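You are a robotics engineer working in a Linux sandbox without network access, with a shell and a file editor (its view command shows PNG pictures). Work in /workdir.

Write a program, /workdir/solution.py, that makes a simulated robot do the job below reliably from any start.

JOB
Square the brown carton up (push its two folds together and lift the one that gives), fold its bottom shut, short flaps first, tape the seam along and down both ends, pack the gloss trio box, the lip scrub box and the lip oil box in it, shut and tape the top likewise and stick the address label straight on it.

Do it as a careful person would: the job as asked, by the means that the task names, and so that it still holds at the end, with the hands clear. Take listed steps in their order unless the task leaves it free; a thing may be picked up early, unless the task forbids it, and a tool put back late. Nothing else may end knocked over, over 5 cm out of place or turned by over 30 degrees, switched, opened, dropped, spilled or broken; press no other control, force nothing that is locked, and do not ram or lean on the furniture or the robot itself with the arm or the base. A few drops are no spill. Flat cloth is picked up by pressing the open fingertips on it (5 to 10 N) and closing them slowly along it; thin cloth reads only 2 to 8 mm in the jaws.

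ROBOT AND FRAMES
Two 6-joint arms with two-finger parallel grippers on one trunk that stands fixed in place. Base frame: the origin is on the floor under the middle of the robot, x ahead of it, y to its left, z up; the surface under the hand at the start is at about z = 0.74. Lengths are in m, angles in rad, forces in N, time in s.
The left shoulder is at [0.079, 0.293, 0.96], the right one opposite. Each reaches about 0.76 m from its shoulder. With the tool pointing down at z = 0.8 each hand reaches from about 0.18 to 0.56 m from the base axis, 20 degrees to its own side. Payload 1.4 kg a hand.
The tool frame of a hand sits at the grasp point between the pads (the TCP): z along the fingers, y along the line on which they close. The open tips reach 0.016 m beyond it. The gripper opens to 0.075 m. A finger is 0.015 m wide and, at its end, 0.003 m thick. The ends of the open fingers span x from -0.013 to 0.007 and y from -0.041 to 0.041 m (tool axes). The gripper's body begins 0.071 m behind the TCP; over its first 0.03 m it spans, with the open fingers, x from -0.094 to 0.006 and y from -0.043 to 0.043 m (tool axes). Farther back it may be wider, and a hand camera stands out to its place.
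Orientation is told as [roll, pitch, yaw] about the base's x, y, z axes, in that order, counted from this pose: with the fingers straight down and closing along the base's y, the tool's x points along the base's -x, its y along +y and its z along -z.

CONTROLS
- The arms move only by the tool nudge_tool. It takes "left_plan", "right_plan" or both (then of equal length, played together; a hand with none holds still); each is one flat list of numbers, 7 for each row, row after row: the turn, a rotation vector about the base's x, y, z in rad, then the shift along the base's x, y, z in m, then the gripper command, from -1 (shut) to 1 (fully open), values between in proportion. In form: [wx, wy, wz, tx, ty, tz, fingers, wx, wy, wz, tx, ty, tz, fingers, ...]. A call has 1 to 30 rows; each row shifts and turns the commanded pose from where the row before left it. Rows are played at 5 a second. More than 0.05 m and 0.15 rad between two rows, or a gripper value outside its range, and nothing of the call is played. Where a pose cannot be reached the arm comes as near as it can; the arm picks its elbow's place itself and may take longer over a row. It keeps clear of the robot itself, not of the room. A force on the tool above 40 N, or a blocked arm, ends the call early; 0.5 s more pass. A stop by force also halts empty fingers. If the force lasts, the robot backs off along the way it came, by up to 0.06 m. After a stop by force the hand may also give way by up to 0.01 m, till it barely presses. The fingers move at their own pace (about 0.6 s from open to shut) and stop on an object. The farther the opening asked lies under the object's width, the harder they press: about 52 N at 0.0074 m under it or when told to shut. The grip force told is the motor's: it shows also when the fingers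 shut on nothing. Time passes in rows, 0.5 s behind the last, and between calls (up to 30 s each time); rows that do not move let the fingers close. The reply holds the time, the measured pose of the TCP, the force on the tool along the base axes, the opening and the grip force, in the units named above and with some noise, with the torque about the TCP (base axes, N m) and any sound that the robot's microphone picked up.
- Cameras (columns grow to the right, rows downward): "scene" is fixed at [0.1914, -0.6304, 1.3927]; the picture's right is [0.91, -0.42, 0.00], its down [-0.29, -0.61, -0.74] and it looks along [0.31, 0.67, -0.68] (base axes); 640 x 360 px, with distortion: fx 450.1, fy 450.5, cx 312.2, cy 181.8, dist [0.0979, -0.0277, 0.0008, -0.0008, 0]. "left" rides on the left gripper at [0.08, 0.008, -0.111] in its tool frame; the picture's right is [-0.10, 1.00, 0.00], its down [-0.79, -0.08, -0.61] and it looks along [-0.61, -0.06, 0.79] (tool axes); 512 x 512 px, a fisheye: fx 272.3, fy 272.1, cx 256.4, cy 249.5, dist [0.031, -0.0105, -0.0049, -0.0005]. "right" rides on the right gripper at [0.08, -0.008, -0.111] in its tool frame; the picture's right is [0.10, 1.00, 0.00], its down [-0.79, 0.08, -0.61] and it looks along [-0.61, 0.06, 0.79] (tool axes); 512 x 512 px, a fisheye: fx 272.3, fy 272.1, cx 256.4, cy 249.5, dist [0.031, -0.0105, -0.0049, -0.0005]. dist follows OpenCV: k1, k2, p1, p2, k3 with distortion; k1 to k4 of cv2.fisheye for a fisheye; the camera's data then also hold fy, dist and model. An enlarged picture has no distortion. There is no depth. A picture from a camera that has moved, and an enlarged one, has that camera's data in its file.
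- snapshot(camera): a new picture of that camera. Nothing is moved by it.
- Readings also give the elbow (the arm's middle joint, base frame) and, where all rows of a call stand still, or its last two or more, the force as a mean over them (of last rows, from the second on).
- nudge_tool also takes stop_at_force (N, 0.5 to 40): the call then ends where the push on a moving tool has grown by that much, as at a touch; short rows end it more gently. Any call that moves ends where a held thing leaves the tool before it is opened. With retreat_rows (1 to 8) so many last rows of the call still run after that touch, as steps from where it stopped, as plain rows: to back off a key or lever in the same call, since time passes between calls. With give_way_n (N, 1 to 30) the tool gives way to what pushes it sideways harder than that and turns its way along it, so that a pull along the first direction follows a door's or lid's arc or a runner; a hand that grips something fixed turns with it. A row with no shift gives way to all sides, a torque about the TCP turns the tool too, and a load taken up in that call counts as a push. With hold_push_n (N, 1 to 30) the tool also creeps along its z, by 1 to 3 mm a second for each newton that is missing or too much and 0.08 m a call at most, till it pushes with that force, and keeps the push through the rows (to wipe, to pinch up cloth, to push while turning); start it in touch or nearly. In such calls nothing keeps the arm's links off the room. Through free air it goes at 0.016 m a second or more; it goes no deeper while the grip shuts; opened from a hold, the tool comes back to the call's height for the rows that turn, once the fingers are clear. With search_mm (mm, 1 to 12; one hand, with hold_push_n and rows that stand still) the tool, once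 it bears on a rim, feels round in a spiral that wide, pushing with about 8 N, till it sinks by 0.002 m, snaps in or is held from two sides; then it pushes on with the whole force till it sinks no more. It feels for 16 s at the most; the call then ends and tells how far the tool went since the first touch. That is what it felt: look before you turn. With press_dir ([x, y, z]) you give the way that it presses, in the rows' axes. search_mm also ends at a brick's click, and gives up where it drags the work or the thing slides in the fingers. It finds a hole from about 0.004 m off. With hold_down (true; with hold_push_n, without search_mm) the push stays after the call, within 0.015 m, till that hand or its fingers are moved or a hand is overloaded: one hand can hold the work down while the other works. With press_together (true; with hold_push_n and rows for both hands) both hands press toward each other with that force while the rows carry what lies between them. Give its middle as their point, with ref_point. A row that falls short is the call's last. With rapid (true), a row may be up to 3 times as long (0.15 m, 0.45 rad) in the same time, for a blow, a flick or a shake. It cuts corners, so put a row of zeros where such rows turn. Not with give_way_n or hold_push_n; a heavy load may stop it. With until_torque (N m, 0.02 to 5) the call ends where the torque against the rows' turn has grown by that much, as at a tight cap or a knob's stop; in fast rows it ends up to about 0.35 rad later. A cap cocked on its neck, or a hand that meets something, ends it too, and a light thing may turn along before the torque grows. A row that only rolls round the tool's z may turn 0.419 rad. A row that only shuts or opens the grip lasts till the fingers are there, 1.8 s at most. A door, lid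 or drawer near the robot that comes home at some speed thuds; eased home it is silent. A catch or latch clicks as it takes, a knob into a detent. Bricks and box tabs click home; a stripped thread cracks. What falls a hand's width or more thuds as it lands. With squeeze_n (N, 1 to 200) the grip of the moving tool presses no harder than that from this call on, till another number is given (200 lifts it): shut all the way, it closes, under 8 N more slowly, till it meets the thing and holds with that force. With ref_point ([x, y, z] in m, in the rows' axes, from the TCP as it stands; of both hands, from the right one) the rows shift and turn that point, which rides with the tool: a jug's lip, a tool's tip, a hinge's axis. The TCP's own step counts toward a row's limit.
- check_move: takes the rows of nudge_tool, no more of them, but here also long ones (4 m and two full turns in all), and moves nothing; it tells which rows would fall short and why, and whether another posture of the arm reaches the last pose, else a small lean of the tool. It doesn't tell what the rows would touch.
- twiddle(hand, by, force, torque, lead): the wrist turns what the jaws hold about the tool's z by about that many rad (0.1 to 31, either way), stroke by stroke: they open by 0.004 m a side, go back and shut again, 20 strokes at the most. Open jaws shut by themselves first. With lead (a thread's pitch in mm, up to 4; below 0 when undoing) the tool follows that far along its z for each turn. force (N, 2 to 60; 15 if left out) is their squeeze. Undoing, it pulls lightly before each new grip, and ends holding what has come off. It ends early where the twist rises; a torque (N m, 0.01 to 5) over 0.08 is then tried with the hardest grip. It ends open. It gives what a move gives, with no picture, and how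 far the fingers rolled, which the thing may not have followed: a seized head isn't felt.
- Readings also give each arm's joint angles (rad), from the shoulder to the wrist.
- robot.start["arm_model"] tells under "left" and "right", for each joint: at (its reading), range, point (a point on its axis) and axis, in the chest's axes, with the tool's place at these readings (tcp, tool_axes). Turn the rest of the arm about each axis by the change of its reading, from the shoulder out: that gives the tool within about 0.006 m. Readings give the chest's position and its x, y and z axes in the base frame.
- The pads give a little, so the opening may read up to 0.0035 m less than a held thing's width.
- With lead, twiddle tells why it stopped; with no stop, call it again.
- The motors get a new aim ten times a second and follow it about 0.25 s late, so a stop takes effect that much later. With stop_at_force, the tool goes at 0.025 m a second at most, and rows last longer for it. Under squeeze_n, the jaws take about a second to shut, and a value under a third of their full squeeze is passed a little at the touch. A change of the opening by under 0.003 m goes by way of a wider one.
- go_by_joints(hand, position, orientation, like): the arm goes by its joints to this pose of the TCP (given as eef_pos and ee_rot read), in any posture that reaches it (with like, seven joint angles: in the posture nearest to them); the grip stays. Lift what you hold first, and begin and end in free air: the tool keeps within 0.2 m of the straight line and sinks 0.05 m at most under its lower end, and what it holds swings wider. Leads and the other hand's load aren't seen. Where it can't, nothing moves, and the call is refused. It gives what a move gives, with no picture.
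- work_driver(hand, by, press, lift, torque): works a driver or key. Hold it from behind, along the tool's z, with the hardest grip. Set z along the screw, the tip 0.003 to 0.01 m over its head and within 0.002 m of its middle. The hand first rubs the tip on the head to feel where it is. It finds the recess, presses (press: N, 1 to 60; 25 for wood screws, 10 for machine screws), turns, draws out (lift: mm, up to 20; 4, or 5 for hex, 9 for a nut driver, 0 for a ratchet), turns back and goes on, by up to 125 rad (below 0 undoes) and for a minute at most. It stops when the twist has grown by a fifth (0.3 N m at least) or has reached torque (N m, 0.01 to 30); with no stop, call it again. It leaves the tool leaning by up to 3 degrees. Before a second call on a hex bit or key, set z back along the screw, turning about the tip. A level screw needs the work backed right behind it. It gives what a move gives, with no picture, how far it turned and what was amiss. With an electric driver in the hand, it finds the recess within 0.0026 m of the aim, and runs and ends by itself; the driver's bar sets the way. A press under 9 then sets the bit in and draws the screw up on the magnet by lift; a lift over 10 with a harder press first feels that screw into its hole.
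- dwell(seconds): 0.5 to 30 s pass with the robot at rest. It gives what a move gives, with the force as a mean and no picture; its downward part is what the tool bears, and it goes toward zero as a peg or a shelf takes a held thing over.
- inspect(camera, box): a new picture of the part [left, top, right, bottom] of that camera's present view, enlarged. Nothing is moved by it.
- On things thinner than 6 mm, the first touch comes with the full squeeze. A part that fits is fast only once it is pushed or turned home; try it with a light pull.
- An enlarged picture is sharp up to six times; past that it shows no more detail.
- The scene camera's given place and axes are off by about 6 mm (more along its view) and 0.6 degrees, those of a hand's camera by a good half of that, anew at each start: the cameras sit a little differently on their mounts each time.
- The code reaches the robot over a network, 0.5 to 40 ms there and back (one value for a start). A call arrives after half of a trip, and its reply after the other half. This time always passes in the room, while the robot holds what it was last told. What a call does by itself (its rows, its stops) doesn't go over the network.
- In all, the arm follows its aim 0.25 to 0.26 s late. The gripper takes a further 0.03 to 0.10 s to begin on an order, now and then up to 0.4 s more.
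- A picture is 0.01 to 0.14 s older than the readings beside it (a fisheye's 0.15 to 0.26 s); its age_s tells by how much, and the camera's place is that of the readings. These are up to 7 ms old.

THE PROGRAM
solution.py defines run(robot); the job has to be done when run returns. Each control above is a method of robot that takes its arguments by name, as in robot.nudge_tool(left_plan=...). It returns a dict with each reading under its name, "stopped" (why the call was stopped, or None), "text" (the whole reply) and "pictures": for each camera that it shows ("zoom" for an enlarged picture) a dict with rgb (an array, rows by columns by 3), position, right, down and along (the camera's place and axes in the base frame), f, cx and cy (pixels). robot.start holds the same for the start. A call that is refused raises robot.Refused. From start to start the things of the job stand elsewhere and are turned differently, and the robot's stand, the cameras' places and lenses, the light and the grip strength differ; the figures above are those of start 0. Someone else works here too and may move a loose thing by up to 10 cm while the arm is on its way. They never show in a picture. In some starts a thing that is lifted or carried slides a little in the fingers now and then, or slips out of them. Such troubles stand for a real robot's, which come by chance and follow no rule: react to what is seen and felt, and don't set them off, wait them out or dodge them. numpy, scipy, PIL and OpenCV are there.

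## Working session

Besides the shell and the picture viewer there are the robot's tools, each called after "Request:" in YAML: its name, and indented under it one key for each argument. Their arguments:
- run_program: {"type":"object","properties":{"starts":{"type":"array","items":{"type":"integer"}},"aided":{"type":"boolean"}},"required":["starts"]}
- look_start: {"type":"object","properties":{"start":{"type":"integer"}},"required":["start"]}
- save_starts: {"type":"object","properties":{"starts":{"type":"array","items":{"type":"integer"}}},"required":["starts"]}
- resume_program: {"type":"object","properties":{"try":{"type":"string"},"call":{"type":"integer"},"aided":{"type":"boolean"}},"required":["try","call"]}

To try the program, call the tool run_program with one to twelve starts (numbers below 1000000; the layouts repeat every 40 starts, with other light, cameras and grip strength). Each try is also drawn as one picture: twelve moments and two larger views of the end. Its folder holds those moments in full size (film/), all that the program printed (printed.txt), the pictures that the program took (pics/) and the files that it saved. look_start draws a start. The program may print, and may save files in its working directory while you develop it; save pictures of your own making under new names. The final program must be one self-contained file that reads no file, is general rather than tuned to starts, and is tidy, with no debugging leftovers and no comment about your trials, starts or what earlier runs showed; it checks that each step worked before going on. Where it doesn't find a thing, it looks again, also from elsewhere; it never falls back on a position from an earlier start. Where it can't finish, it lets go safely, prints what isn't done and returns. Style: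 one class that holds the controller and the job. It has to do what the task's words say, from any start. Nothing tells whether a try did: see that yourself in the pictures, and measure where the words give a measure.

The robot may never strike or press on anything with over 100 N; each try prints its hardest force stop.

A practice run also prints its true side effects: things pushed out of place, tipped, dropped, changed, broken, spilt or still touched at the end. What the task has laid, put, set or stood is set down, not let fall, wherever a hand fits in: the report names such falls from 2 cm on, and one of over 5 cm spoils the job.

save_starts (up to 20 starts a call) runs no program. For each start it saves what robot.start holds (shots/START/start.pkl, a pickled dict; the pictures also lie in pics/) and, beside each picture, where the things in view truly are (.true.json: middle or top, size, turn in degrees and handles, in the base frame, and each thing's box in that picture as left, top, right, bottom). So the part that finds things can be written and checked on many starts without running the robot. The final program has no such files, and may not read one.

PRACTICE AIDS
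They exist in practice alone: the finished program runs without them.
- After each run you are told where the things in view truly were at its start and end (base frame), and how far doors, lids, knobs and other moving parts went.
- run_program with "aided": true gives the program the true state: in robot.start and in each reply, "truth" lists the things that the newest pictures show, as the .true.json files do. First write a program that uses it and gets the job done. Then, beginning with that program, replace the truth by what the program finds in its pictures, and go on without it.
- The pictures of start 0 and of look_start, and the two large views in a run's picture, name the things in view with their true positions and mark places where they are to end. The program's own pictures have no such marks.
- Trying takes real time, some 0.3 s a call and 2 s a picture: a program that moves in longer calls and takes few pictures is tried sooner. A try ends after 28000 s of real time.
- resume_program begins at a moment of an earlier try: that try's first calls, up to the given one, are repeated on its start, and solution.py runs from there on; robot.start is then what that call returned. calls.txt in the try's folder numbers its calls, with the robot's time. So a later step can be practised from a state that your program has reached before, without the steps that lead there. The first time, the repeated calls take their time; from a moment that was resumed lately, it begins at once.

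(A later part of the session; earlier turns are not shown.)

```bash
cd /workdir; cat src/a_base.py | sed -n 1,225p; cat t33.py
```

```text
"""Squares up a flat carton, shuts and tapes its bottom, packs three boxes, shuts and tapes its top and labels it.

Lengths are in m. Angles are in degrees, except joint angles and rotation vectors, which are in rad.
"""
import re
from collections import namedtuple
from contextlib import suppress
from functools import cache, partial, reduce
from itertools import product

import cv2
import numpy as np
from scipy.ndimage import gaussian_filter1d, maximum_filter1d
from scipy.spatial.transform import Rotation

EX, EY, EZ = np.eye(3)
DEG = np.pi / 180
HANDS = ('left', 'right')
OTHER = {'left': 'right', 'right': 'left'}
TABLE = .74


class Trouble(Exception):
    """A step did not go as it should."""


# ---------------------------------------------------------------- geometry

Box = namedtuple('Box', 'c R half')


def vec(*values):
    return np.array(values, float)


def dot(a, b):
    return np.einsum('...i,...i', a, b)


def length(v):
    return np.sqrt(dot(v, v))


def unit(v):
    return v / (length(v)[..., None] + 1e-12)


def cos(angle):
    return np.cos(angle * DEG)


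def sin(angle):
    return np.sin(angle * DEG)


def mix(a, b, angle):
    """The direction a, turned by the angle toward the direction b, which is square to it."""
    return a * cos(angle) + b * sin(angle)


def heading(angle):
    return mix(EX, EY, angle)


def yaw_of(v):
    return np.arctan2(v[1], v[0]) / DEG


def wrap(angle, period=360):
    return (angle + period / 2) % period - period / 2


def turn(rotation_vector):
    return cv2.Rodrigues(np.asarray(rotation_vector, float))[0]


def turn_of(R):
    return Rotation.from_matrix(R).as_rotvec()


def yawed(angle):
    return turn(EZ * angle * DEG)


def frame_zx(z, x):
    z = unit(z)
    x = unit(x - z * (x @ z))
    return np.c_[x, np.cross(z, x), z]


def frame_zy(z, y):
    return frame_zx(z, np.cross(y, z))


def at_height(p, z):
    return vec(p[0], p[1], z)


def box_gap(box, points):
    d = np.abs((points - box.c) @ box.R) - box.half
    return length(np.maximum(d, 0)) + np.minimum(reduce(np.maximum, d.T).T, 0)


def corners(box):
    return box.c + (box.half * list(product((-1, 1), repeat=3))) @ box.R.T


def ball_gap(a, b):
    return (length(a[0][..., :, None, :] - b[0][..., None, :, :]) - a[1][:, None] - b[1]).min((-1, -2))


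# ---------------------------------------------------------------- the arms

# Where an arm's first joint lies, and the axes of its mount.
Arm = namedtuple('Arm', 'root R')
ARMS = {'left': Arm(vec(.06, .3, .96), np.eye(3)), 'right': Arm(vec(.06, -.3, .96), np.eye(3))}
SHOULDER, UPPER_ARM, FOREARM, WRIST, HAND, HAND_OFFSET, ELBOW_BEND = .02, .264, .2523, .0739, .1664, .044, 13.76 * DEG
LIMITS = np.array([[-140, 140], [-88, 118], [14, 175], [-88, 88], [2, 178], [-118, 118]]) * DEG
STIFFNESS = vec(80, 80, 80, 10, 10, 10)
FRICTION = vec(.42, 1.05, 1, 1.15, .9, .78) * DEG
TIP = vec(0, 0, .016)
LENS = vec(.08, 0, -.111)
FINGER_BALLS = np.array([[0, .002, .011, .005], [-.005, .003, -.003, .008], [-.002, .005, -.02, .008],
                         [-.022, .005, -.022, .009], [-.006, .01, -.042, .012], [-.024, .01, -.042, .012],
                         [-.045, .01, -.045, .012]])
PALM_BALLS = np.array([[x, y, -.072, .018] for x in (-.079, -.044, -.009) for y in (-.028, 0, .028)]
                      + [[-.044, 0, z, .032] for z in (-.11, -.14, -.17)]
                      + [[.035, 0, -.11, .02], [.085, 0, -.12, .024]])
FINGER_ENDS = [0, 1, 2, 3, 7, 8, 9, 10]

# A waypoint: pose of the TCP, grip command, and the force that the tool is to exert at its point `at`.
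Way = namedtuple('Way', 'p R grip force at', defaults=(None, None, None, None, TIP))
# A joint target: angles, the side on which each joint's friction lies, the wrench to exert, grip command.
Target = namedtuple('Target', 'q side wrench grip')
# What a hand holds: its name, where it lay, the grasp in its frame, the balls that cover it in the tool's frame, its weight.
Load = namedtuple('Load', 'name origin grasp balls weight')


def forward(arm, q):
    """Position and axes of the TCP, and a point on and the direction of each joint's axis."""
    q1, q2, q3, q4, q5, q6 = np.moveaxis(np.asarray(q, float), -1, 0)[..., None]
    ahead, left, high = arm.R.T
    out, side = np.cos(q1) * ahead + np.sin(q1) * left, np.cos(q1) * left - np.sin(q1) * ahead

    def lean(angle):
        return np.cos(angle) * high + np.sin(angle) * out

    shoulder = arm.root + SHOULDER * out
    elbow = shoulder + UPPER_ARM * lean(q2)
    wrist = elbow + FOREARM * lean(q2 + q3 - ELBOW_BEND)
    link, up = lean(q2 + q3 + q4), lean(q2 + q3 + q4 - np.pi / 2)
    knuckle = wrist + WRIST * link
    z, across = link * np.sin(q5) + side * np.cos(q5), side * np.sin(q5) - link * np.cos(q5)
    x, y = across * np.sin(q6) - up * np.cos(q6), across * np.cos(q6) + up * np.sin(q6)
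    return (knuckle + HAND * z + HAND_OFFSET * x, np.stack([x, y, z], -1),
            np.stack([arm.root + 0 * out, shoulder, elbow, wrist, knuckle, knuckle], -2),
            np.stack([high + 0 * out, side, side, side, -up, z], -2))


def inverse(arm, p, R):
    """Joint angles for a pose, and their least distance from a limit (below 0: out of reach)."""
    x, y, z = np.moveaxis(arm.R.T @ R, -1, 0)
    knuckle = (p - arm.root) @ arm.R - HAND * z - HAND_OFFSET * x
    q1 = np.arctan2(knuckle[..., 1], knuckle[..., 0])
    c, s = np.cos(q1)[..., None], np.sin(q1)[..., None]
    out, side = c * EX + s * EY, c * EY - s * EX
    link = np.arctan2(-z[..., 2], dot(z, out)) + np.pi / 2
    r, t = dot(knuckle, out) - SHOULDER - WRIST * np.sin(link), knuckle[..., 2] - WRIST * np.cos(link)
    stretch = (r * r + t * t - UPPER_ARM ** 2 - FOREARM ** 2) / (2 * UPPER_ARM * FOREARM)
    bend = np.arccos(np.clip(stretch, -1, 1))
    q2 = np.arctan2(r, t) - np.arctan2(FOREARM * np.sin(bend), UPPER_ARM + FOREARM * np.cos(bend))
    q3 = bend + ELBOW_BEND
    up = np.sin(link)[..., None] * EZ - np.cos(link)[..., None] * out
    q = np.stack([q1, q2, q3, link - q2 - q3, np.arccos(np.clip(dot(z, side), -1, 1)),
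                  np.arctan2(dot(y, up), -dot(x, up))], -1)
    return q, np.minimum(q - LIMITS[:, 0], LIMITS[:, 1] - q).min(-1) - np.maximum(stretch - 1, 0)


def jacobian(arm, q):
    p, _, points, axes = forward(arm, q)
    return np.vstack([np.cross(axes, p - points).T, axes.T])


def arm_balls(arm, q, grip, held=None):
    """Centres and radii of the balls that cover the hand, the arm and what is held."""
    p, R, points, axes = forward(arm, q)
    finger = FINGER_BALLS + vec(0, .01875 * (grip + 1), 0, 0)
    local = np.vstack([finger, finger * vec(1, -1, 1, 1), PALM_BALLS] + ([] if held is None else [held]))
    t = np.linspace(.2, 1, 5)[:, None]
    centres = [p[..., None, :] + local[:, :3] @ np.swapaxes(R, -1, -2), points[..., 4:5, :] - .06 * axes[..., 4:5, :]]
    centres += [points[..., i:i + 1, :] * (1 - t) + points[..., i + 1:i + 2, :] * t for i in (2, 1)]
    return np.concatenate(centres, -2), np.r_[local[:, 3], .04, [.042] * 5, [.05] * 5]


def opening(width):
    """The grip command that opens the jaws this wide."""
    return min(width / .0375 - 1, 1)


def tip(p, R, grip=None, force=None, at=TIP):
    """The waypoint that puts the tool's point `at` at p."""
    return Way(p - R @ at, R, grip, force, at)


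def poke(p, R, way, force=None):
    """Shut fingers, with the corner of their tip that leads along `way` at p."""
    return tip(p, R, -1, force, TIP + np.clip(3 * way @ R, -1, 1) * vec(.006, .003, 0))


def shifted(way, shift):
    return way._replace(p=way.p + shift)


def fan(z, x, spreads=(12, 24), rolls=range(0, 360, 30)):
    """Tool orientations round the direction z, the nearest first."""
    tilts = [0 * EX] + [heading(way) * spread * DEG for spread in spreads for way in range(0, 360, 45)]
    return [frame_zx(z, x) @ turn(tilt) @ yawed(roll) for tilt in tilts for roll in rolls]


def pace(rows, gentle_end):
    """The fractions of a stretch that are done after each row."""
    done = np.cumsum([1] * int(np.ceil(rows - .999)) + [.6, .3, .1] if gentle_end and rows > 1.5
                     else [1] * int(np.ceil(rows - 1e-6)))
    return done / done[-1]

from nv import *
import warnings; warnings.simplefilter('ignore')
X=pickle.load(open('v/scans.pkl','rb')); ANG=np.arange(-6,104,2.)
def ev(name,f,show=False):
    bad=[0,0];n=[0,0]; e=[]
    for x in X:
        t=unplain(x['true']).flaps[0]
        for i in range(4):
            if i<2 and t[2:].min()>70: continue
            sc=f(x['scans'][i]); a=ANG[np.argmax(sc)]; n[i//2]+=1
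            if abs(a-t[i])>14:
                bad[i//2]+=1
                if show: print(x['f'][14:-4],x['where'][:30],i,I(t),a,round(sc.max(),1),round(sc[np.abs(ANG-t[i])<7].max(),1))
            else: e.append(a-t[i])
    print(name,bad,n,np.std(e).round(1))
def parts(S):
    rim=np.fmax(S[...,:12],S[...,12:24]); sides=np.fmax(S[...,24:32],S[...,32:40]); return rim,sides
for b in (.55,.6,.65,.7):
    for w in (1.5,2,3):
        ev(f'b{b} w{w}',lambda S:np.nansum(parts(S)[0]-b,(1,2))+w*np.nansum(parts(S)[1]-b,(1,2)))
ev('x',lambda S:np.nansum(parts(S)[0]-.6,(1,2))+2*np.nansum(parts(S)[1]-.6,(1,2)),True)
# margin of the true angle over the best far angle
for kind,ii in (('short',(0,1)),('long',(2,3))):
  for lo,hi in ((-10,20),(20,70),(70,110)):
    m=[]
    for x in X:
        t=unplain(x['true']).flaps[0]
        for i in ii:
            if i<2 and t[2:].min()>70 or not lo<t[i]<=hi: continue
            S=x['scans'][i]; sc=np.nansum(parts(S)[0]-.6,(1,2))+2*np.nansum(parts(S)[1]-.6,(1,2)); near=np.abs(ANG-t[i])<14
            m.append(sc[near].max()-sc[~near].max())
    if m: print(kind,lo,hi,len(m),np.percentile(m,(0,2,10,50)).round(1))
```

```bash
cd /workdir; sed -n 95,241p src/ba_vision.py
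```

```text
def square_grid(reach, cell):
    steps = np.arange(-reach, reach + 1) * cell
    return np.stack(np.meshgrid(steps, steps, 0, indexing='ij'), -1)[:, :, 0]


def best_match(charts, cell, marks, yaws, allowed):
    """Score, cell and yaw at which the marks, coloured rectangles, stand out best in their charts."""
    best = (-9, 0, 0)
    for yaw in yaws:
        score = allowed - 1.
        for chart, (_, middle, half, framed) in zip(charts, marks):
            around = square_grid(int((length(np.abs(middle[:2]) + half) * 1.1 + .02) / cell), cell) @ yawed(yaw) - middle
            gap = np.maximum(np.abs(around[..., 0]) - half[0], np.abs(around[..., 1]) - half[1])
            inside, band = gap < 0, (gap > 0) & (gap < .012 + .1 * min(half))
            weights = (inside / inside.sum() - framed * band / band.sum()) / len(marks)
            score = score + cv2.filter2D(chart, -1, weights.astype(np.float32), borderType=cv2.BORDER_CONSTANT)
        best = max(best, (score.max(), score.argmax(), yaw))
    return best


def edge(a, b, side=EZ, kind=ANY, gap=.012):
    count = max(int(length(b - a) / gap + .5 + 1e-6), 1)
    same = np.ones((count, 1))
    return Edges(a + (b - a) * (np.arange(count)[:, None] + .5) / count, same * (b - a) / count, same * side,
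                 np.full(count, kind))


def circle(centre, radius, count):
    out = heading(np.linspace(0, 360, count, endpoint=False)[:, None])
    return Edges(centre + out * radius, np.cross(EZ, out) * radius * 4 / count, out, np.full(count, ANY))


def joined(edges):
    return Edges(*map(np.concatenate, zip(*edges)))


def placed(edges, c, R):
    return Edges(c + edges.points @ R.T, edges.steps @ R.T, edges.sides @ R.T, edges.kinds)


def moved(box, c, R):
    return Box(c + R @ box.c, R @ box.R, box.half)


@cache
def block_edges(half, gap):
    axes = np.diag(half)
    return joined([edge(a * axes[i - 1] + b * axes[i - 2] - axes[i], a * axes[i - 1] + b * axes[i - 2] + axes[i], gap=gap)
                   for i in range(3) if half[i] > .004 for a in (-1, 1) for b in (-1, 1)])


def edges_of(boxes, gap=.012):
    return joined([placed(block_edges(tuple(box.half), gap), box.c, box.R) for box in boxes])


def trace(camera, edges):
    """Where the edges' points lie in the picture, their stretch, and the direction to their bright side."""
    pixels = project(camera, edges.points)
    along = project(camera, edges.points + edges.steps) - pixels
    across = unit(along[:, ::-1] * vec(1, -1))
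    flip = dot(project(camera, edges.points + edges.sides * .002) - pixels, across) < 0
    return pixels, along, np.where(flip[:, None], -across, across)


def edge_profiles(image, pixels, along, across, kinds, reach):
    """How much edge there is beside each point, every half pixel, and whether the point is in the picture."""
    offsets = np.arange(-reach - 4, reach + 4.1, .5)[:, None, None]
    spread = np.linspace(-.4, .4, 5)[:, None]
    values = colours(image, pixels[:, None, None] + across[:, None, None] * offsets + along[:, None, None] * spread).mean(2)
    slope = gaussian_filter1d(values, 1.6, 1, order=1, truncate=3) * 4
    valley = gaussian_filter1d(values.mean(2), 2.2, 1, order=2, truncate=3) * 24
    strength = np.choose(kinds[:, None], [slope.mean(2), valley, length(slope) * .7])
    strength = np.maximum(np.nan_to_num(strength[:, 8:-8]), 0)
    return strength / (strength + .1), np.isfinite(values[:, len(offsets) // 2, 0])


def climb(J, x, profiles, blur, rng):
    """The change of the parameters x, in units of their spread, that puts most edge under the points."""
    middle, rows, best = profiles.shape[1] // 2, np.arange(len(profiles)), np.zeros(len(x))
    covariance = np.linalg.inv(J.T @ J / len(J) / (3 * blur) ** 2 + np.eye(len(x)))
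    for b in np.geomspace(blur, max(blur / 4, .5), 6):
        soft = gaussian_filter1d(maximum_filter1d(profiles, int(b * 2) * 2 + 1, 1), b * 1.4, 1)
        soft[:, [0, -1]] = 0
        tries = best + rng.normal(size=(1000, len(x))) @ np.linalg.cholesky(covariance).T
        score = soft[rows, np.clip(np.rint(tries @ J.T * 2).astype(int) + middle, 0, 2 * middle)].mean(1)
        elite = tries[np.argsort(.002 * ((x + tries) ** 2).sum(1) - score)[:40]]
        best = elite[:12].mean(0)
        covariance = (elite - best).T @ (elite - best) / 30 + np.eye(len(x)) * 1e-6
    return best


def snuggle(J, x, profiles):
    """The change of x that puts the points on the nearest edges, its information, and how much edge they have."""
    offsets, rows = (np.arange(profiles.shape[1]) - profiles.shape[1] // 2) / 2, np.arange(len(profiles))
    peak = (profiles * np.exp(-offsets ** 2 / 18))[:, 1:-1].argmax(1) + 1
    before, top, after = (profiles[rows, peak + k] for k in (-1, 0, 1))
    miss = offsets[peak] + .25 * np.clip((after - before) / (2 * top - before - after + 1e-6), -1, 1)
    change = np.zeros(len(x))
    for _ in range(6):
        weight = top / (1 + ((miss - J @ change) / .8) ** 2)
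        information = J.T @ (J * weight[:, None])
        change = np.linalg.solve(information + np.eye(len(x)), J.T @ (weight * miss) - x)
    return change, information, weight


def cut_out(image, wood, names):
    """The picture with an even bright ground in place of all that has none of these colours."""
    tint = tints(cv2.blur(image, (3, 3))) - wood
    mask = np.clip(3 * sum(likeness(tint, name) for name in names) - .6, 0, 1).astype(np.float32)
    mask = cv2.morphologyEx(np.nan_to_num(mask), cv2.MORPH_CLOSE, np.ones((7, 7)))[..., None]
    return mask * image + (1 - mask) * np.float32(wood[0] + .2)


def fit_edges(images, cameras, model, spreads, reach, rng, wobble):
    """Fits model(x, eye), which gives edges and the solids that may hide them, and the cameras to the pictures.

    Each picture comes whole, for the fine fit, and cut out, for the search.
    """
    count, scale = len(spreads), np.r_[spreads, np.tile(wobble, len(cameras))]

    def scene(x, i):
        x = x * scale
        return wobbled(cameras[i], x[count + 6 * i:][:6]), *model(x[:count], cameras[i].p)

    x = np.zeros(len(scale))
    for reach, blur in ((reach, reach / 8), (12, 1.8), (4, 0), (3, 0)):
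        parts = []
        for i, image in enumerate(images):
            camera, edges, solids = scene(x, i)
            pixels, along, across = trace(camera, edges)
            profiles, seen = edge_profiles(image[blur > 0], pixels, along, across, edges.kinds, reach)
            J = np.zeros((len(pixels), len(x)))
            for k in [*range(count), *range(count + 6 * i, count + 6 * i + 6)]:
                nudged = scene(x + np.eye(len(x))[k] * .01, i)
                J[:, k] = dot(project(nudged[0], nudged[1].points) - pixels, across) * 100
            parts.append((J, profiles, seen & ~hidden(camera.p, edges.points, solids)))
        J, profiles, seen = map(np.concatenate, zip(*parts))
        J, profiles, support = J[seen], profiles[seen], np.full(len(seen), np.nan)
        if len(J) < 10:
            return Fit(x[:count], cameras, None, np.zeros(1))
        if blur:
            x = x + climb(J, x, profiles, blur, rng)
        else:
            change, information, support[seen] = snuggle(J, x, profiles)
            x = x + change
    return Fit((x * scale)[:count], [scene(x, i)[0] for i in range(len(cameras))],
               information / np.outer(scale, scale), support)
```

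```bash
cd /workdir; cat t32.py; cat nv.py; sed -n 1,95p src/ba_vision.py; cat dr.sh; cat lg.sh; cat mv.sh
```

```text
from nv import *
import multiprocessing as mp
def body(s,guess,views,skew,flaps):
    def carton_at(x): return settled(Carton(guess.c + vec(x[0], x[1], 0), yawed(x[2]) @ guess.R, guess.skew + x[3], guess.flaps + vec(x[4:], OPEN)))
    def model(x, eye):
        boxes = panels(carton_at(x)).values()
        return edges_of(boxes, .016), boxes
    fit = s.fit(views, [], model, np.r_[.02, .02, 8, skew, np.ones(4) * flaps], 80)
    return carton_at(fit.x),fit.cameras
ANG=np.arange(-6,104,2.)
def scan(carton,views,cams,i):
    out=[]
    for a in ANG:
        flaps=carton.flaps.copy(); flaps[0,i]=a; P=panels(carton._replace(flaps=flaps)); b=P[f"carton upper {'short' if i<2 else 'long'} flap {i}"]
        A=b.R*b.half; row=[]
        for view,cam in zip(views,cams):
            e=joined([edge(b.c+A[:,2]+k*A[:,0]-A[:,1],b.c+A[:,2]+k*A[:,0]+A[:,1],gap=b.half[1]/6) for k in (1,-1)]+[edge(b.c+j*A[:,1]+k*A[:,0]-A[:,2]*.4,b.c+j*A[:,1]+k*A[:,0]+A[:,2],gap=.014) for k in (1,-1) for j in (1,-1)])
            pixels,along,across=trace(cam,e); prof,seen=edge_profiles(view.image,pixels,along,across,e.kinds,2)
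            seen&=~hidden(cam.p,e.points,P.values()); row.append(np.where(seen,prof.max(1),np.nan))
        out.append(row)
    return np.array(out)
def job(x):
    s0,v0,d0=load(x['f0']); s,v,d=load(x['f'],Packer); t=unplain(x['true'])
    c,cams=body(s,t._replace(c=s.carton.c,R=s.carton.R),[v0,v],2,3)
    if length(c.c-t.c)>.012: return None
    return dict(x,scans=[scan(c,[v0,v],cams,i) for i in range(4)],fit=c.flaps[0])
if __name__=='__main__':
    X=pickle.load(open('v/pairs.pkl','rb')); X=[x for k,x in enumerate(X) if k%2==0 or 'attempt' in x['where'] or 'work' in x['where'] or 'long' in x['where']]
    r=[x for x in mp.Pool(2).map(job,X) if x]; pickle.dump(r,open('v/scans.pkl','wb')); print(len(r))
"""dev helpers on the new sources"""
import sys,os,glob,pickle,json,re
SRC=''.join(open('/workdir/src/'+f).read() for f in sorted(os.listdir('/workdir/src')) if f[0] in 'abcdez' and f.endswith('.py'))
exec(compile(SRC,'ALL','exec'))
from mont import mont
from fake import Fake
START=pickle.load(open('/workdir/shots/0/start.pkl','rb'))
def load(f,cls=None):
    """-> packer in the state of that picture, the view, the saved dict"""
    f=f[:-4] if f.endswith(('.png','.pkl')) else f
    d=unplain(pickle.load(open(f+'.pkl','rb'))); d['rgb']=cv2.imread(f+'.png')[:,:,::-1].copy(); im=np.log(d['rgb'].astype(np.float32)+8)
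    im[np.unpackbits(d['blind']).reshape(512,512)>0]=np.nan; s=(cls or Dev)(Fake(START)); s.__dict__.update(d['state']); d['name']=f
    return s,d['view']._replace(image=im),d
def pic(run,n): return glob.glob(f'/workdir/runs/{run}/{n:03d}_?.png')[0]
def dots(im,cam,P,col=(0,255,0),k=1,r=.8):
    for q in project(cam,P): cv2.circle(im,tuple(np.round(((q+.5)*k-.5)*16).astype(int)),int(r*16),col,-1,cv2.LINE_AA,4)


# ---------------------------------------------------------------- seeing

Camera = namedtuple('Camera', 'p R lens')
# A hand camera's picture (logarithmic colours, nan where the robot hides the scene) and its arm's joint readings.
View = namedtuple('View', 'hand q mount image')
# Points along edges, the stretch that each stands for, the way to the edge's bright side, and its kind.
Edges = namedtuple('Edges', 'points steps sides kinds')
# Fitted parameters and cameras, the information on both, and for each view how much edge each point lies on.
Fit = namedtuple('Fit', 'x cameras information support')
STEP, LINE, ANY = range(3)
GAZE = frame_zx(vec(-.3, 0, 1), EX)
WOBBLE = np.repeat([.002, .35 * DEG], 3)
ERROR_SPREADS = np.r_[vec(1, 1, 1, 2.5, 2, 2.5) * DEG, .003, .003, .004, [.35 * DEG] * 3, .009, .007, .004, [.7 * DEG] * 3]
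# Brightness, red over green and green over blue against the table's wood, and the spread of brightness and hue.
COLOURS = {'wood': (0, 0, 0, .4, .04), 'card': (-.35, .07, .07, .4, .04), 'tape': (-.32, .23, .32, .6, .11),
           'pink': (-.15, .23, -.34, .5, .11), 'green': (-.17, -.33, -.08, .5, .1), 'yellow': (-.15, 0, .42, .5, .12),
           'red': (-.46, .72, -.13, .6, .2), 'white': (.2, -.13, -.22, .35, .07), 'black': (-.9, -.15, -.26, .6, .12)}


def project(camera, points):
    fx, fy, cx, cy, *dist = camera.lens
    x, y, z = np.moveaxis((points - camera.p) @ camera.R, -1, 0)
    r = np.hypot(x, y) + 1e-12
    angle = np.arctan2(r, z)
    scale = angle * np.polyval([*dist[::-1], 1], np.minimum(angle ** 2, 1.5)) / r
    return np.stack([cx + fx * x * scale, cy + fy * y * scale], -1)


def wobbled(camera, x):
    return camera._replace(p=camera.p + camera.R @ x[:3], R=camera.R @ turn(x[3:]))


def carried(mount, p, R):
    return mount._replace(p=p + R @ mount.p, R=R @ mount.R)


def arm_of(hand, error):
    return Arm(ARMS[hand].root + error[12:15], turn(error[15:]))


def camera_of(view, error):
    """The camera of a view, given the errors of the joints' zeros, of the camera's mount and of the arm's mount."""
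    return wobbled(carried(view.mount, *forward(arm_of(view.hand, error), view.q + error[:6])[:2]), error[6:12])


def colours(image, pixels):
    flat = pixels.reshape(len(pixels), -1, 2).astype(np.float32)
    found = cv2.remap(image, flat[..., 0], flat[..., 1], cv2.INTER_LINEAR, borderValue=(np.nan,) * 3)
    return found.reshape(*pixels.shape[:-1], 3)


def tints(values):
    return values @ np.array([[1 / 3, 1, 0], [1 / 3, -1, 1], [1 / 3, 0, -1]], np.float32)


def likeness(tint, colour):
    *mean, light, hue = COLOURS[colour]
    miss = (tint - mean) / (light, hue, hue)
    return np.exp(-dot(miss, miss) / 2)


def gaze_at(target, direction, distance, up):
    """The waypoint from which a hand's camera has the target in the clear part of its picture."""
    R = frame_zx(direction, up) @ GAZE.T
    return Way(target - unit(direction) * distance - R @ LENS, R, 1)


def blind_spots(mount, grip, size):
    """The pixels that show the hand itself or lie outside the lens."""
    finger = np.array([[.008, -.002, .019], [-.008, -.002, .019], [.008, .006, .019], [.008, -.002, -.07],
                       [-.055, -.002, -.04], [.008, .012, -.03], [.01, .03, -.06], [-.05, .03, -.06]])
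    finger = finger + EY * .01875 * (grip + 1)
    body = np.array([[x, y, z] for x in (-.09, .01) for y in (-.048, .048) for z in (-.062, -.09, -.2)])
    rows, columns = np.indices(size)
    mask = (np.hypot(columns - mount.lens[2], rows - mount.lens[3]) > 290).astype(np.uint8)
    for part in (finger, finger * vec(1, -1, 1), body):
        between = np.linspace(part[:, None], part[None], 5).reshape(-1, 3)
        cv2.fillConvexPoly(mask, cv2.convexHull(project(mount, between).astype(np.int32)), 1)
    return mask


def hidden(eye, points, solids):
    """Whether a box stands between the eye and each point."""
    rays, found = points - eye, np.zeros(points.shape[:-1], bool)
    for box in solids:
        start, way, half = (eye - box.c) @ box.R, rays @ box.R + 1e-12, box.half - .0006
        near, far = (-np.sign(way) * half - start) / way, (np.sign(way) * half - start) / way
        enter, leave = reduce(np.maximum, near.T).T, reduce(np.minimum, far.T).T
        found |= (enter < np.minimum(leave, 1)) & (leave > 0)
    return found


def square_grid(reach, cell):
#!/bin/sh
# two dry runs in parallel: dr.sh "1 3" "6 9"
export OMP_NUM_THREADS=1; cd /workdir
timeout 560 python3 dry.py $1 > v/d1.txt 2>&1 &
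timeout 560 python3 dry.py $2 > v/d2.txt 2>&1; wait; cat v/d1.txt v/d2.txt | cut -c1-190
#!/bin/sh
# lg.sh RUN [from-pattern]: compact log
grep -v "^left_\|^right_\|^time\|^find\|^cal\|^lef$\|^chest\|^{'" runs/$1/log.txt | sed -n "/${2:-STEP 2}/,\$p" | grep -v "recognize.*0\.[3-9][0-9] 0\.[3-9][0-9] moved [0-9] " | sed 's/ the / /g; s/carton true //; s/flaps //; s/STEP \([0-9]*\) .* call/S\1/; s/ real.*//' | cut -c1-${3:-200}
#!/bin/sh
# mv.sh RUN STEP PATTERN [from,to] : compact moves of one step
awk -v s="$2" '/^STEP/{on=($2==s)} on' runs/$1/moves.txt | grep -E "$3" | sed -E 's/[a-z_]+:([0-9]+)<[a-z_<>]+:[0-9]+/\1/; s/ [lr]w=[0-9]*//g; s/ w0//g; s/ t[0-9]+ / /' | sed -n "${4:-1,40}p" | cut -c1-${5:-200}
```

```bash
cd /workdir; cat sq.py; grep -h "STOP" runs/055_*/log.txt | cut -c1-200; grep -h "packed" runs/05[45]_*/log.txt | cut -c1-120 | awk '{print $4,$5,$6,$7,$8,$9,$10,$11,$12}' | grep scrub | head -40
```

```text
import sys,re,glob
for run in sys.argv[1:]:
  for d in sorted(glob.glob(f'runs/{run}_start*')):
    step=0;rows=[]
    def flush():
        if len(rows)>5:
            f=lambda l,h: re.search(h+r':(\S+) lag(\S+) F(\S+)',l)
            n=lambda m,i,k:int(m.group(i).split(',')[k])
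            a=lambda l:(re.search(r'bw=(\d+)',l) or [0,'?'])[1]
            P=[l for l in rows if f(l,' l') and f(l,' r')]
            print(d[-3:],'lev',n(f(P[0],' l'),2,2),n(f(P[0],' r'),2,2),'z',n(f(P[1],' l'),1,2),n(f(P[1],' r'),1,2),'x',n(f(P[1],' l'),2,0),n(f(P[1],' r'),2,0),' '.join(f"{a(l)}({n(f(l,' r'),2,1)-n(f(l,' l'),2,1)})" for l in P[1:]), [a(l) for l in rows[-2:]])
    for l in open(d+'/moves.txt'):
        if l.startswith('STEP'): flush(); rows=[]; step=int(l.split()[1]); continue
        if step==2 and 'square:' in l and 'see_carton' not in l and 'lay_flat' not in l:
            if 'arrive' in l and rows and 'arrive' not in rows[-1] and 'settle' not in rows[-1]: flush(); rows=[]
            rows.append(l)
    flush()
STOP put:1311<tape:1811 896.6 stopped in row 12 (right hand): the held thing left the tool; the commanded pose is now the measured one
STOP withdraw:1927<work:1953 1775.3 stopped in row 1 (right hand): the held thing left the tool; the commanded pose is now the measured one
STOP roll_on:1751<roll_on:2097 817.8 stopped in row 7 (left hand): the arm was blocked (hand on something outside); the commanded pose is now the measured one
STOP roll_on:1751<roll_on:2097 982.8 stopped in row 7 (left hand): the arm was blocked (hand on something outside); the commanded pose is now the measured one
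STOP roll_on:1751<roll_on:2097 1135.3 stopped in row 7 (left hand): the arm was blocked (hand on something outside); the commanded pose is now the measured one
STOP tape:1806<logged:2117 831.4 stopped in row 30 (right hand): the arm was blocked; the commanded pose is now the measured one
STOP roll:1518<turn_over:1536 1414.3 stopped in row 14 (left hand): the force on the tool passed its limit at 40 N (the readings are from after the stop); the commanded pose is now the measured one
STOP roll_on:1751<roll_on:2097 1368.0 stopped in row 7 (left hand): the arm was blocked (hand on something outside); the commanded pose is now the measured one
STOP pick:1279<shift_gun:1685 812.2 stopped in row 11 (right hand): the held thing left the tool; the commanded pose is now the measured one
STOP tape:1806<logged:2117 894.5 stopped in row 30 (right hand): the arm was blocked; the commanded pose is now the measured one
STOP roll_on:1751<roll_on:2097 990.0 stopped in row 5 (right hand): the arm was blocked; the commanded pose is now the measured one
STOP withdraw:1927<work:1953 996.4 stopped in row 6 (right hand): the arm was blocked; the commanded pose is now the measured one
STOP arrive:933<hold_beside_seam:1741 636.0 stopped in row 7 (left hand): the force on the tool passed its limit at 40 N (the readings are from after the stop); the commanded pose is now the measured 
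STOP set_down:1308<put:1312 661.1 stopped in row 1 (right hand): the force on the tool passed its limit at 40 N (the readings are from after the stop); the commanded pose is now the measured one
trio 4,-19,-33 -2 scrub -421,106,-33 10 oil -375,-37,-37 13
trio 4,-20,-33 -2 scrub -4,-32,0 0 oil -375,-37,-38 13
trio 5,-20,-33 -1 scrub -3,-33,0 0 oil 5,38,-30 1
trio -1,-26,-33 -0 scrub -244,106,-33 34 oil -356,151,-37 -9
trio -1,-27,-33 -0 scrub -1,-29,0 1 oil -355,160,-37 -9
trio -1,-27,-33 -0 scrub -1,-31,0 -1 oil -5,30,-30 -0
trio 2,-24,-33 1 scrub -263,-44,-34 -8 oil -362,-39,-38 12
trio 1,-25,-33 1 scrub 0,-24,0 5 oil -357,-52,-37 15
trio 1,-25,-33 2 scrub -1,-30,0 1 oil 7,37,-30 -0
trio 0,-25,-33 -1 scrub -378,73,-34 7 oil -352,-72,-38 -39
trio 0,-26,-33 -1 scrub -2,-35,0 0 oil -352,-71,-38 -39
trio 1,-26,-33 -1 scrub -2,-35,0 1 oil 1,34,-30 1
trio 7,-18,-33 -2 scrub -399,152,-33 -36 oil -272,-66,-37 38
trio 7,-18,-33 -2 scrub -3,-29,0 0 oil -274,-64,-38 37
trio 7,-19,-33 -2 scrub -3,-31,0 -1 oil 6,37,-30 1
trio 6,-23,-32 0 scrub -195,210,-33 44 oil -225,54,-37 -45
trio 7,-22,-33 0 scrub -4,-35,0 0 oil -225,55,-38 -45
trio 6,-22,-33 1 scrub -5,-35,0 -0 oil 3,34,-30 1
trio 10,-21,-33 -1 scrub -279,39,-33 23 oil -329,-60,-37 6
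trio 10,-21,-33 -1 scrub 2,-24,0 2 oil -328,-57,-37 7
trio 10,-22,-33 -1 scrub 1,-30,0 1 oil 13,38,-30 2
```

```bash
cd /workdir; for r in 055_start140 055_start120 055_start136 055_start138; do [ -d runs/$r ] || continue; echo $r; grep "packed" runs/$r/log.txt | tail -1 | cut -c1-120; for s in 8 9 10; do awk -v s=$s '/^STEP/{on=($2==s)} on' runs/$r/moves.txt | grep -E "set_down:[0-9]+<pack|pick:[0-9]+<fetch" | awk '{print $3,$4,$5,$6,$7}' | sed 's/:[0-9]*<[a-z]*:[0-9]*//' | sed -n '3,5p;7,9p' | tr '\n' '|'; echo; done; done; ls -d runs/055*
```

```text
055_start140
  #73 packed True trio 10,-22,-33 -1 scrub 1,-30,0 1 oil 13,38,-30 2
pick l:326,231,764 lag4,-1,0 F0,0,3 w74|pick l:326,231,764 lag3,-1,0 F0,1,6 w47|pick l:330,230,823 lag0,0,1 F0,0,-4 w47|set_down l:366,-6,776 lag-4,6,-2 F0,1,2 w47|set_down l:366,-6,776 lag-4,6,-2 F-2,1,3 w47|set_down l:367,-5,776 lag-5,5,-2 F-2,1,2 w60|
pick l:420,279,777 lag2,0,-1 F1,0,2 w74|pick l:420,280,776 lag2,0,0 F-1,0,6 w51|pick l:421,280,835 lag0,0,1 F-1,-1,-4 w51|set_down l:355,3,812 lag2,-2,0 F-2,1,6 w51|set_down l:356,3,812 lag2,-3,-1 F-1,2,5 w51|set_down l:355,2,813 lag3,-2,-2 F0,0,0 w64|
pick l:319,329,769 lag4,1,-1 F-1,-1,2 w75|pick l:319,329,768 lag3,1,0 F0,0,4 w28|pick l:322,329,830 lag0,0,-2 F-1,0,-3 w28|set_down l:421,-7,779 lag-5,6,-2 F2,-3,4 w28|set_down l:421,-6,780 lag-6,5,-2 F-1,1,3 w28|set_down l:421,-7,779 lag-5,5,-2 F0,0,2 w41|
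055_start120
  #79 packed True trio 5,-20,-33 -1 scrub -3,-33,0 0 oil 5,38,-30 1
pick l:347,273,765 lag1,1,-1 F1,-1,2 w75|pick l:346,273,764 lag2,0,0 F1,-2,6 w48|pick l:345,275,825 lag3,-1,-1 F0,0,-3 w48|set_down l:368,-9,775 lag-4,5,-1 F-1,-1,3 w48|set_down l:368,-8,775 lag-4,5,-2 F-3,2,2 w48|set_down l:369,-9,775 lag-4,5,-1 F-1,-1,3 w61|
pick l:489,418,776 lag1,0,0 F0,0,2 w75|pick l:489,418,776 lag1,0,0 F1,0,5 w51|pick l:487,417,834 lag3,1,2 F0,-1,-4 w51|set_down l:352,-4,813 lag3,-2,-1 F1,0,7 w51|set_down l:353,-4,813 lag3,-1,-1 F-2,3,4 w51|set_down l:354,-3,813 lag2,-2,-2 F-1,0,0 w64|
pick l:348,368,769 lag2,1,-1 F-1,1,2 w75|pick l:348,368,769 lag2,1,-1 F-1,1,6 w29|pick l:347,368,829 lag2,2,-1 F0,0,-4 w29|set_down l:430,-11,779 lag-7,5,-2 F0,-3,4 w30|set_down l:430,-11,780 lag-8,5,-2 F1,-3,1 w30|set_down l:430,-10,779 lag-8,5,-2 F2,-3,3 w42|
055_start138



runs/055_start120
runs/055_start121
runs/055_start123
runs/055_start125
runs/055_start132
runs/055_start133
runs/055_start135
runs/055_start137
runs/055_start138
runs/055_start139
runs/055_start140
runs/055_start142
```

```bash
cd /workdir; for r in 055_start140 055_start120; do for s in 8 10; do awk -v s=$s '/^STEP/{on=($2==s)} on' runs/$r/moves.txt | grep -E "pack:" | grep -v "fetch\|is_packed\|see_carton\|place_carton\|rest" | awk '{print $3,$4,$5,$6,$7,$8}' | head -8; echo; done; done
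```

```text
arrive:933<pack:1841 l:377,11,980 lag0,-1,1 F-4,6,-4 w47 q-47,24,76,61,89,43
pack:1844<logged:2117 l:376,21,852 lag0,-1,-1 F-6,6,-1 w47 q-46,45,71,65,91,45
pack:1848<logged:2117 l:361,-7,801 lag1,-1,0 F0,0,2 w47 q-50,51,72,58,91,41
set_down:1299<pack:1849 l:359,1,791 lag3,-1,3 F4,-6,-1 w47 q-49,51,75,55,90,41
set_down:1304<pack:1849 l:366,-6,776 lag-4,6,-2 F0,1,2 w47 q-49,52,76,51,90,41
set_down:1307<pack:1849 l:366,-6,776 lag-4,6,-2 F-2,1,3 w47 q-49,52,76,51,90,41
set_down:1308<pack:1849 l:367,-5,776 lag-5,5,-2 F-2,1,2 w60 q-49,52,76,51,90,41
pack:1852<logged:2117 l:381,8,983 lag-4,2,-2 F2,0,-3 w60 q-47,25,74,61,89,43

arrive:933<pack:1841 l:400,9,983 lag-1,-1,-2 F-4,6,-3 w28 q-45,28,70,63,89,46
pack:1844<logged:2117 l:400,19,851 lag-1,-1,0 F-7,5,-1 w28 q-44,50,63,68,90,47
pack:1848<logged:2117 l:413,-6,798 lag3,-4,3 F-4,3,0 w28 q-45,62,52,67,90,46
set_down:1299<pack:1849 l:416,-2,798 lag-1,0,0 F6,-7,0 w28 q-45,60,55,65,90,46
set_down:1304<pack:1849 l:421,-7,779 lag-5,6,-2 F2,-3,4 w28 q-44,61,57,60,91,46
set_down:1307<pack:1849 l:421,-6,780 lag-6,5,-2 F-1,1,3 w28 q-44,61,57,60,91,46
set_down:1308<pack:1849 l:421,-7,779 lag-5,5,-2 F0,0,2 w41 q-45,61,57,60,91,47
pack:1852<logged:2117 l:401,8,982 lag-2,1,-1 F2,0,-2 w41 q-45,28,69,63,90,46

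arrive:933<pack:1841 l:378,8,981 lag1,-2,0 F-4,6,-3 w48 q-47,25,75,61,88,43
pack:1844<logged:2117 l:376,16,851 lag3,0,0 F-7,4,-2 w48 q-46,46,69,65,90,44
pack:1848<logged:2117 l:367,-12,802 lag-2,0,-1 F1,1,2 w48 q-49,52,70,58,90,41
set_down:1299<pack:1849 l:363,-2,792 lag2,-2,2 F5,-6,-2 w48 q-49,52,73,56,90,41
set_down:1304<pack:1849 l:368,-9,775 lag-4,5,-1 F-1,-1,3 w48 q-49,53,75,51,90,42
set_down:1307<pack:1849 l:368,-8,775 lag-4,5,-2 F-3,2,2 w48 q-49,53,75,51,90,42
set_down:1308<pack:1849 l:369,-9,775 lag-4,5,-1 F-1,-1,3 w61 q-49,53,75,50,90,42
pack:1852<logged:2117 l:380,7,981 lag-1,-1,1 F0,1,-2 w61 q-47,25,75,61,88,43

arrive:933<pack:1841 l:406,5,981 lag-1,-1,0 F-6,6,-4 w29 q-45,30,67,63,90,45
pack:1844<logged:2117 l:404,15,851 lag2,-1,1 F-7,8,-1 w29 q-44,52,59,69,90,46
pack:1848<logged:2117 l:419,-12,797 lag4,-2,4 F-7,7,0 w29 q-45,66,46,70,90,45
set_down:1299<pack:1849 l:425,-9,802 lag-3,3,-5 F6,-8,-2 w29 q-44,63,50,67,90,45
set_down:1304<pack:1849 l:430,-11,779 lag-7,5,-2 F0,-3,4 w30 q-44,65,51,63,90,46
set_down:1307<pack:1849 l:430,-11,780 lag-8,5,-2 F1,-3,1 w30 q-44,65,51,63,90,46
set_down:1308<pack:1849 l:430,-10,779 lag-8,5,-2 F2,-3,3 w42 q-44,65,51,62,90,46
pack:1852<logged:2117 l:408,6,980 lag-3,-2,1 F0,1,-4 w42 q-45,30,67,64,89,45
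```

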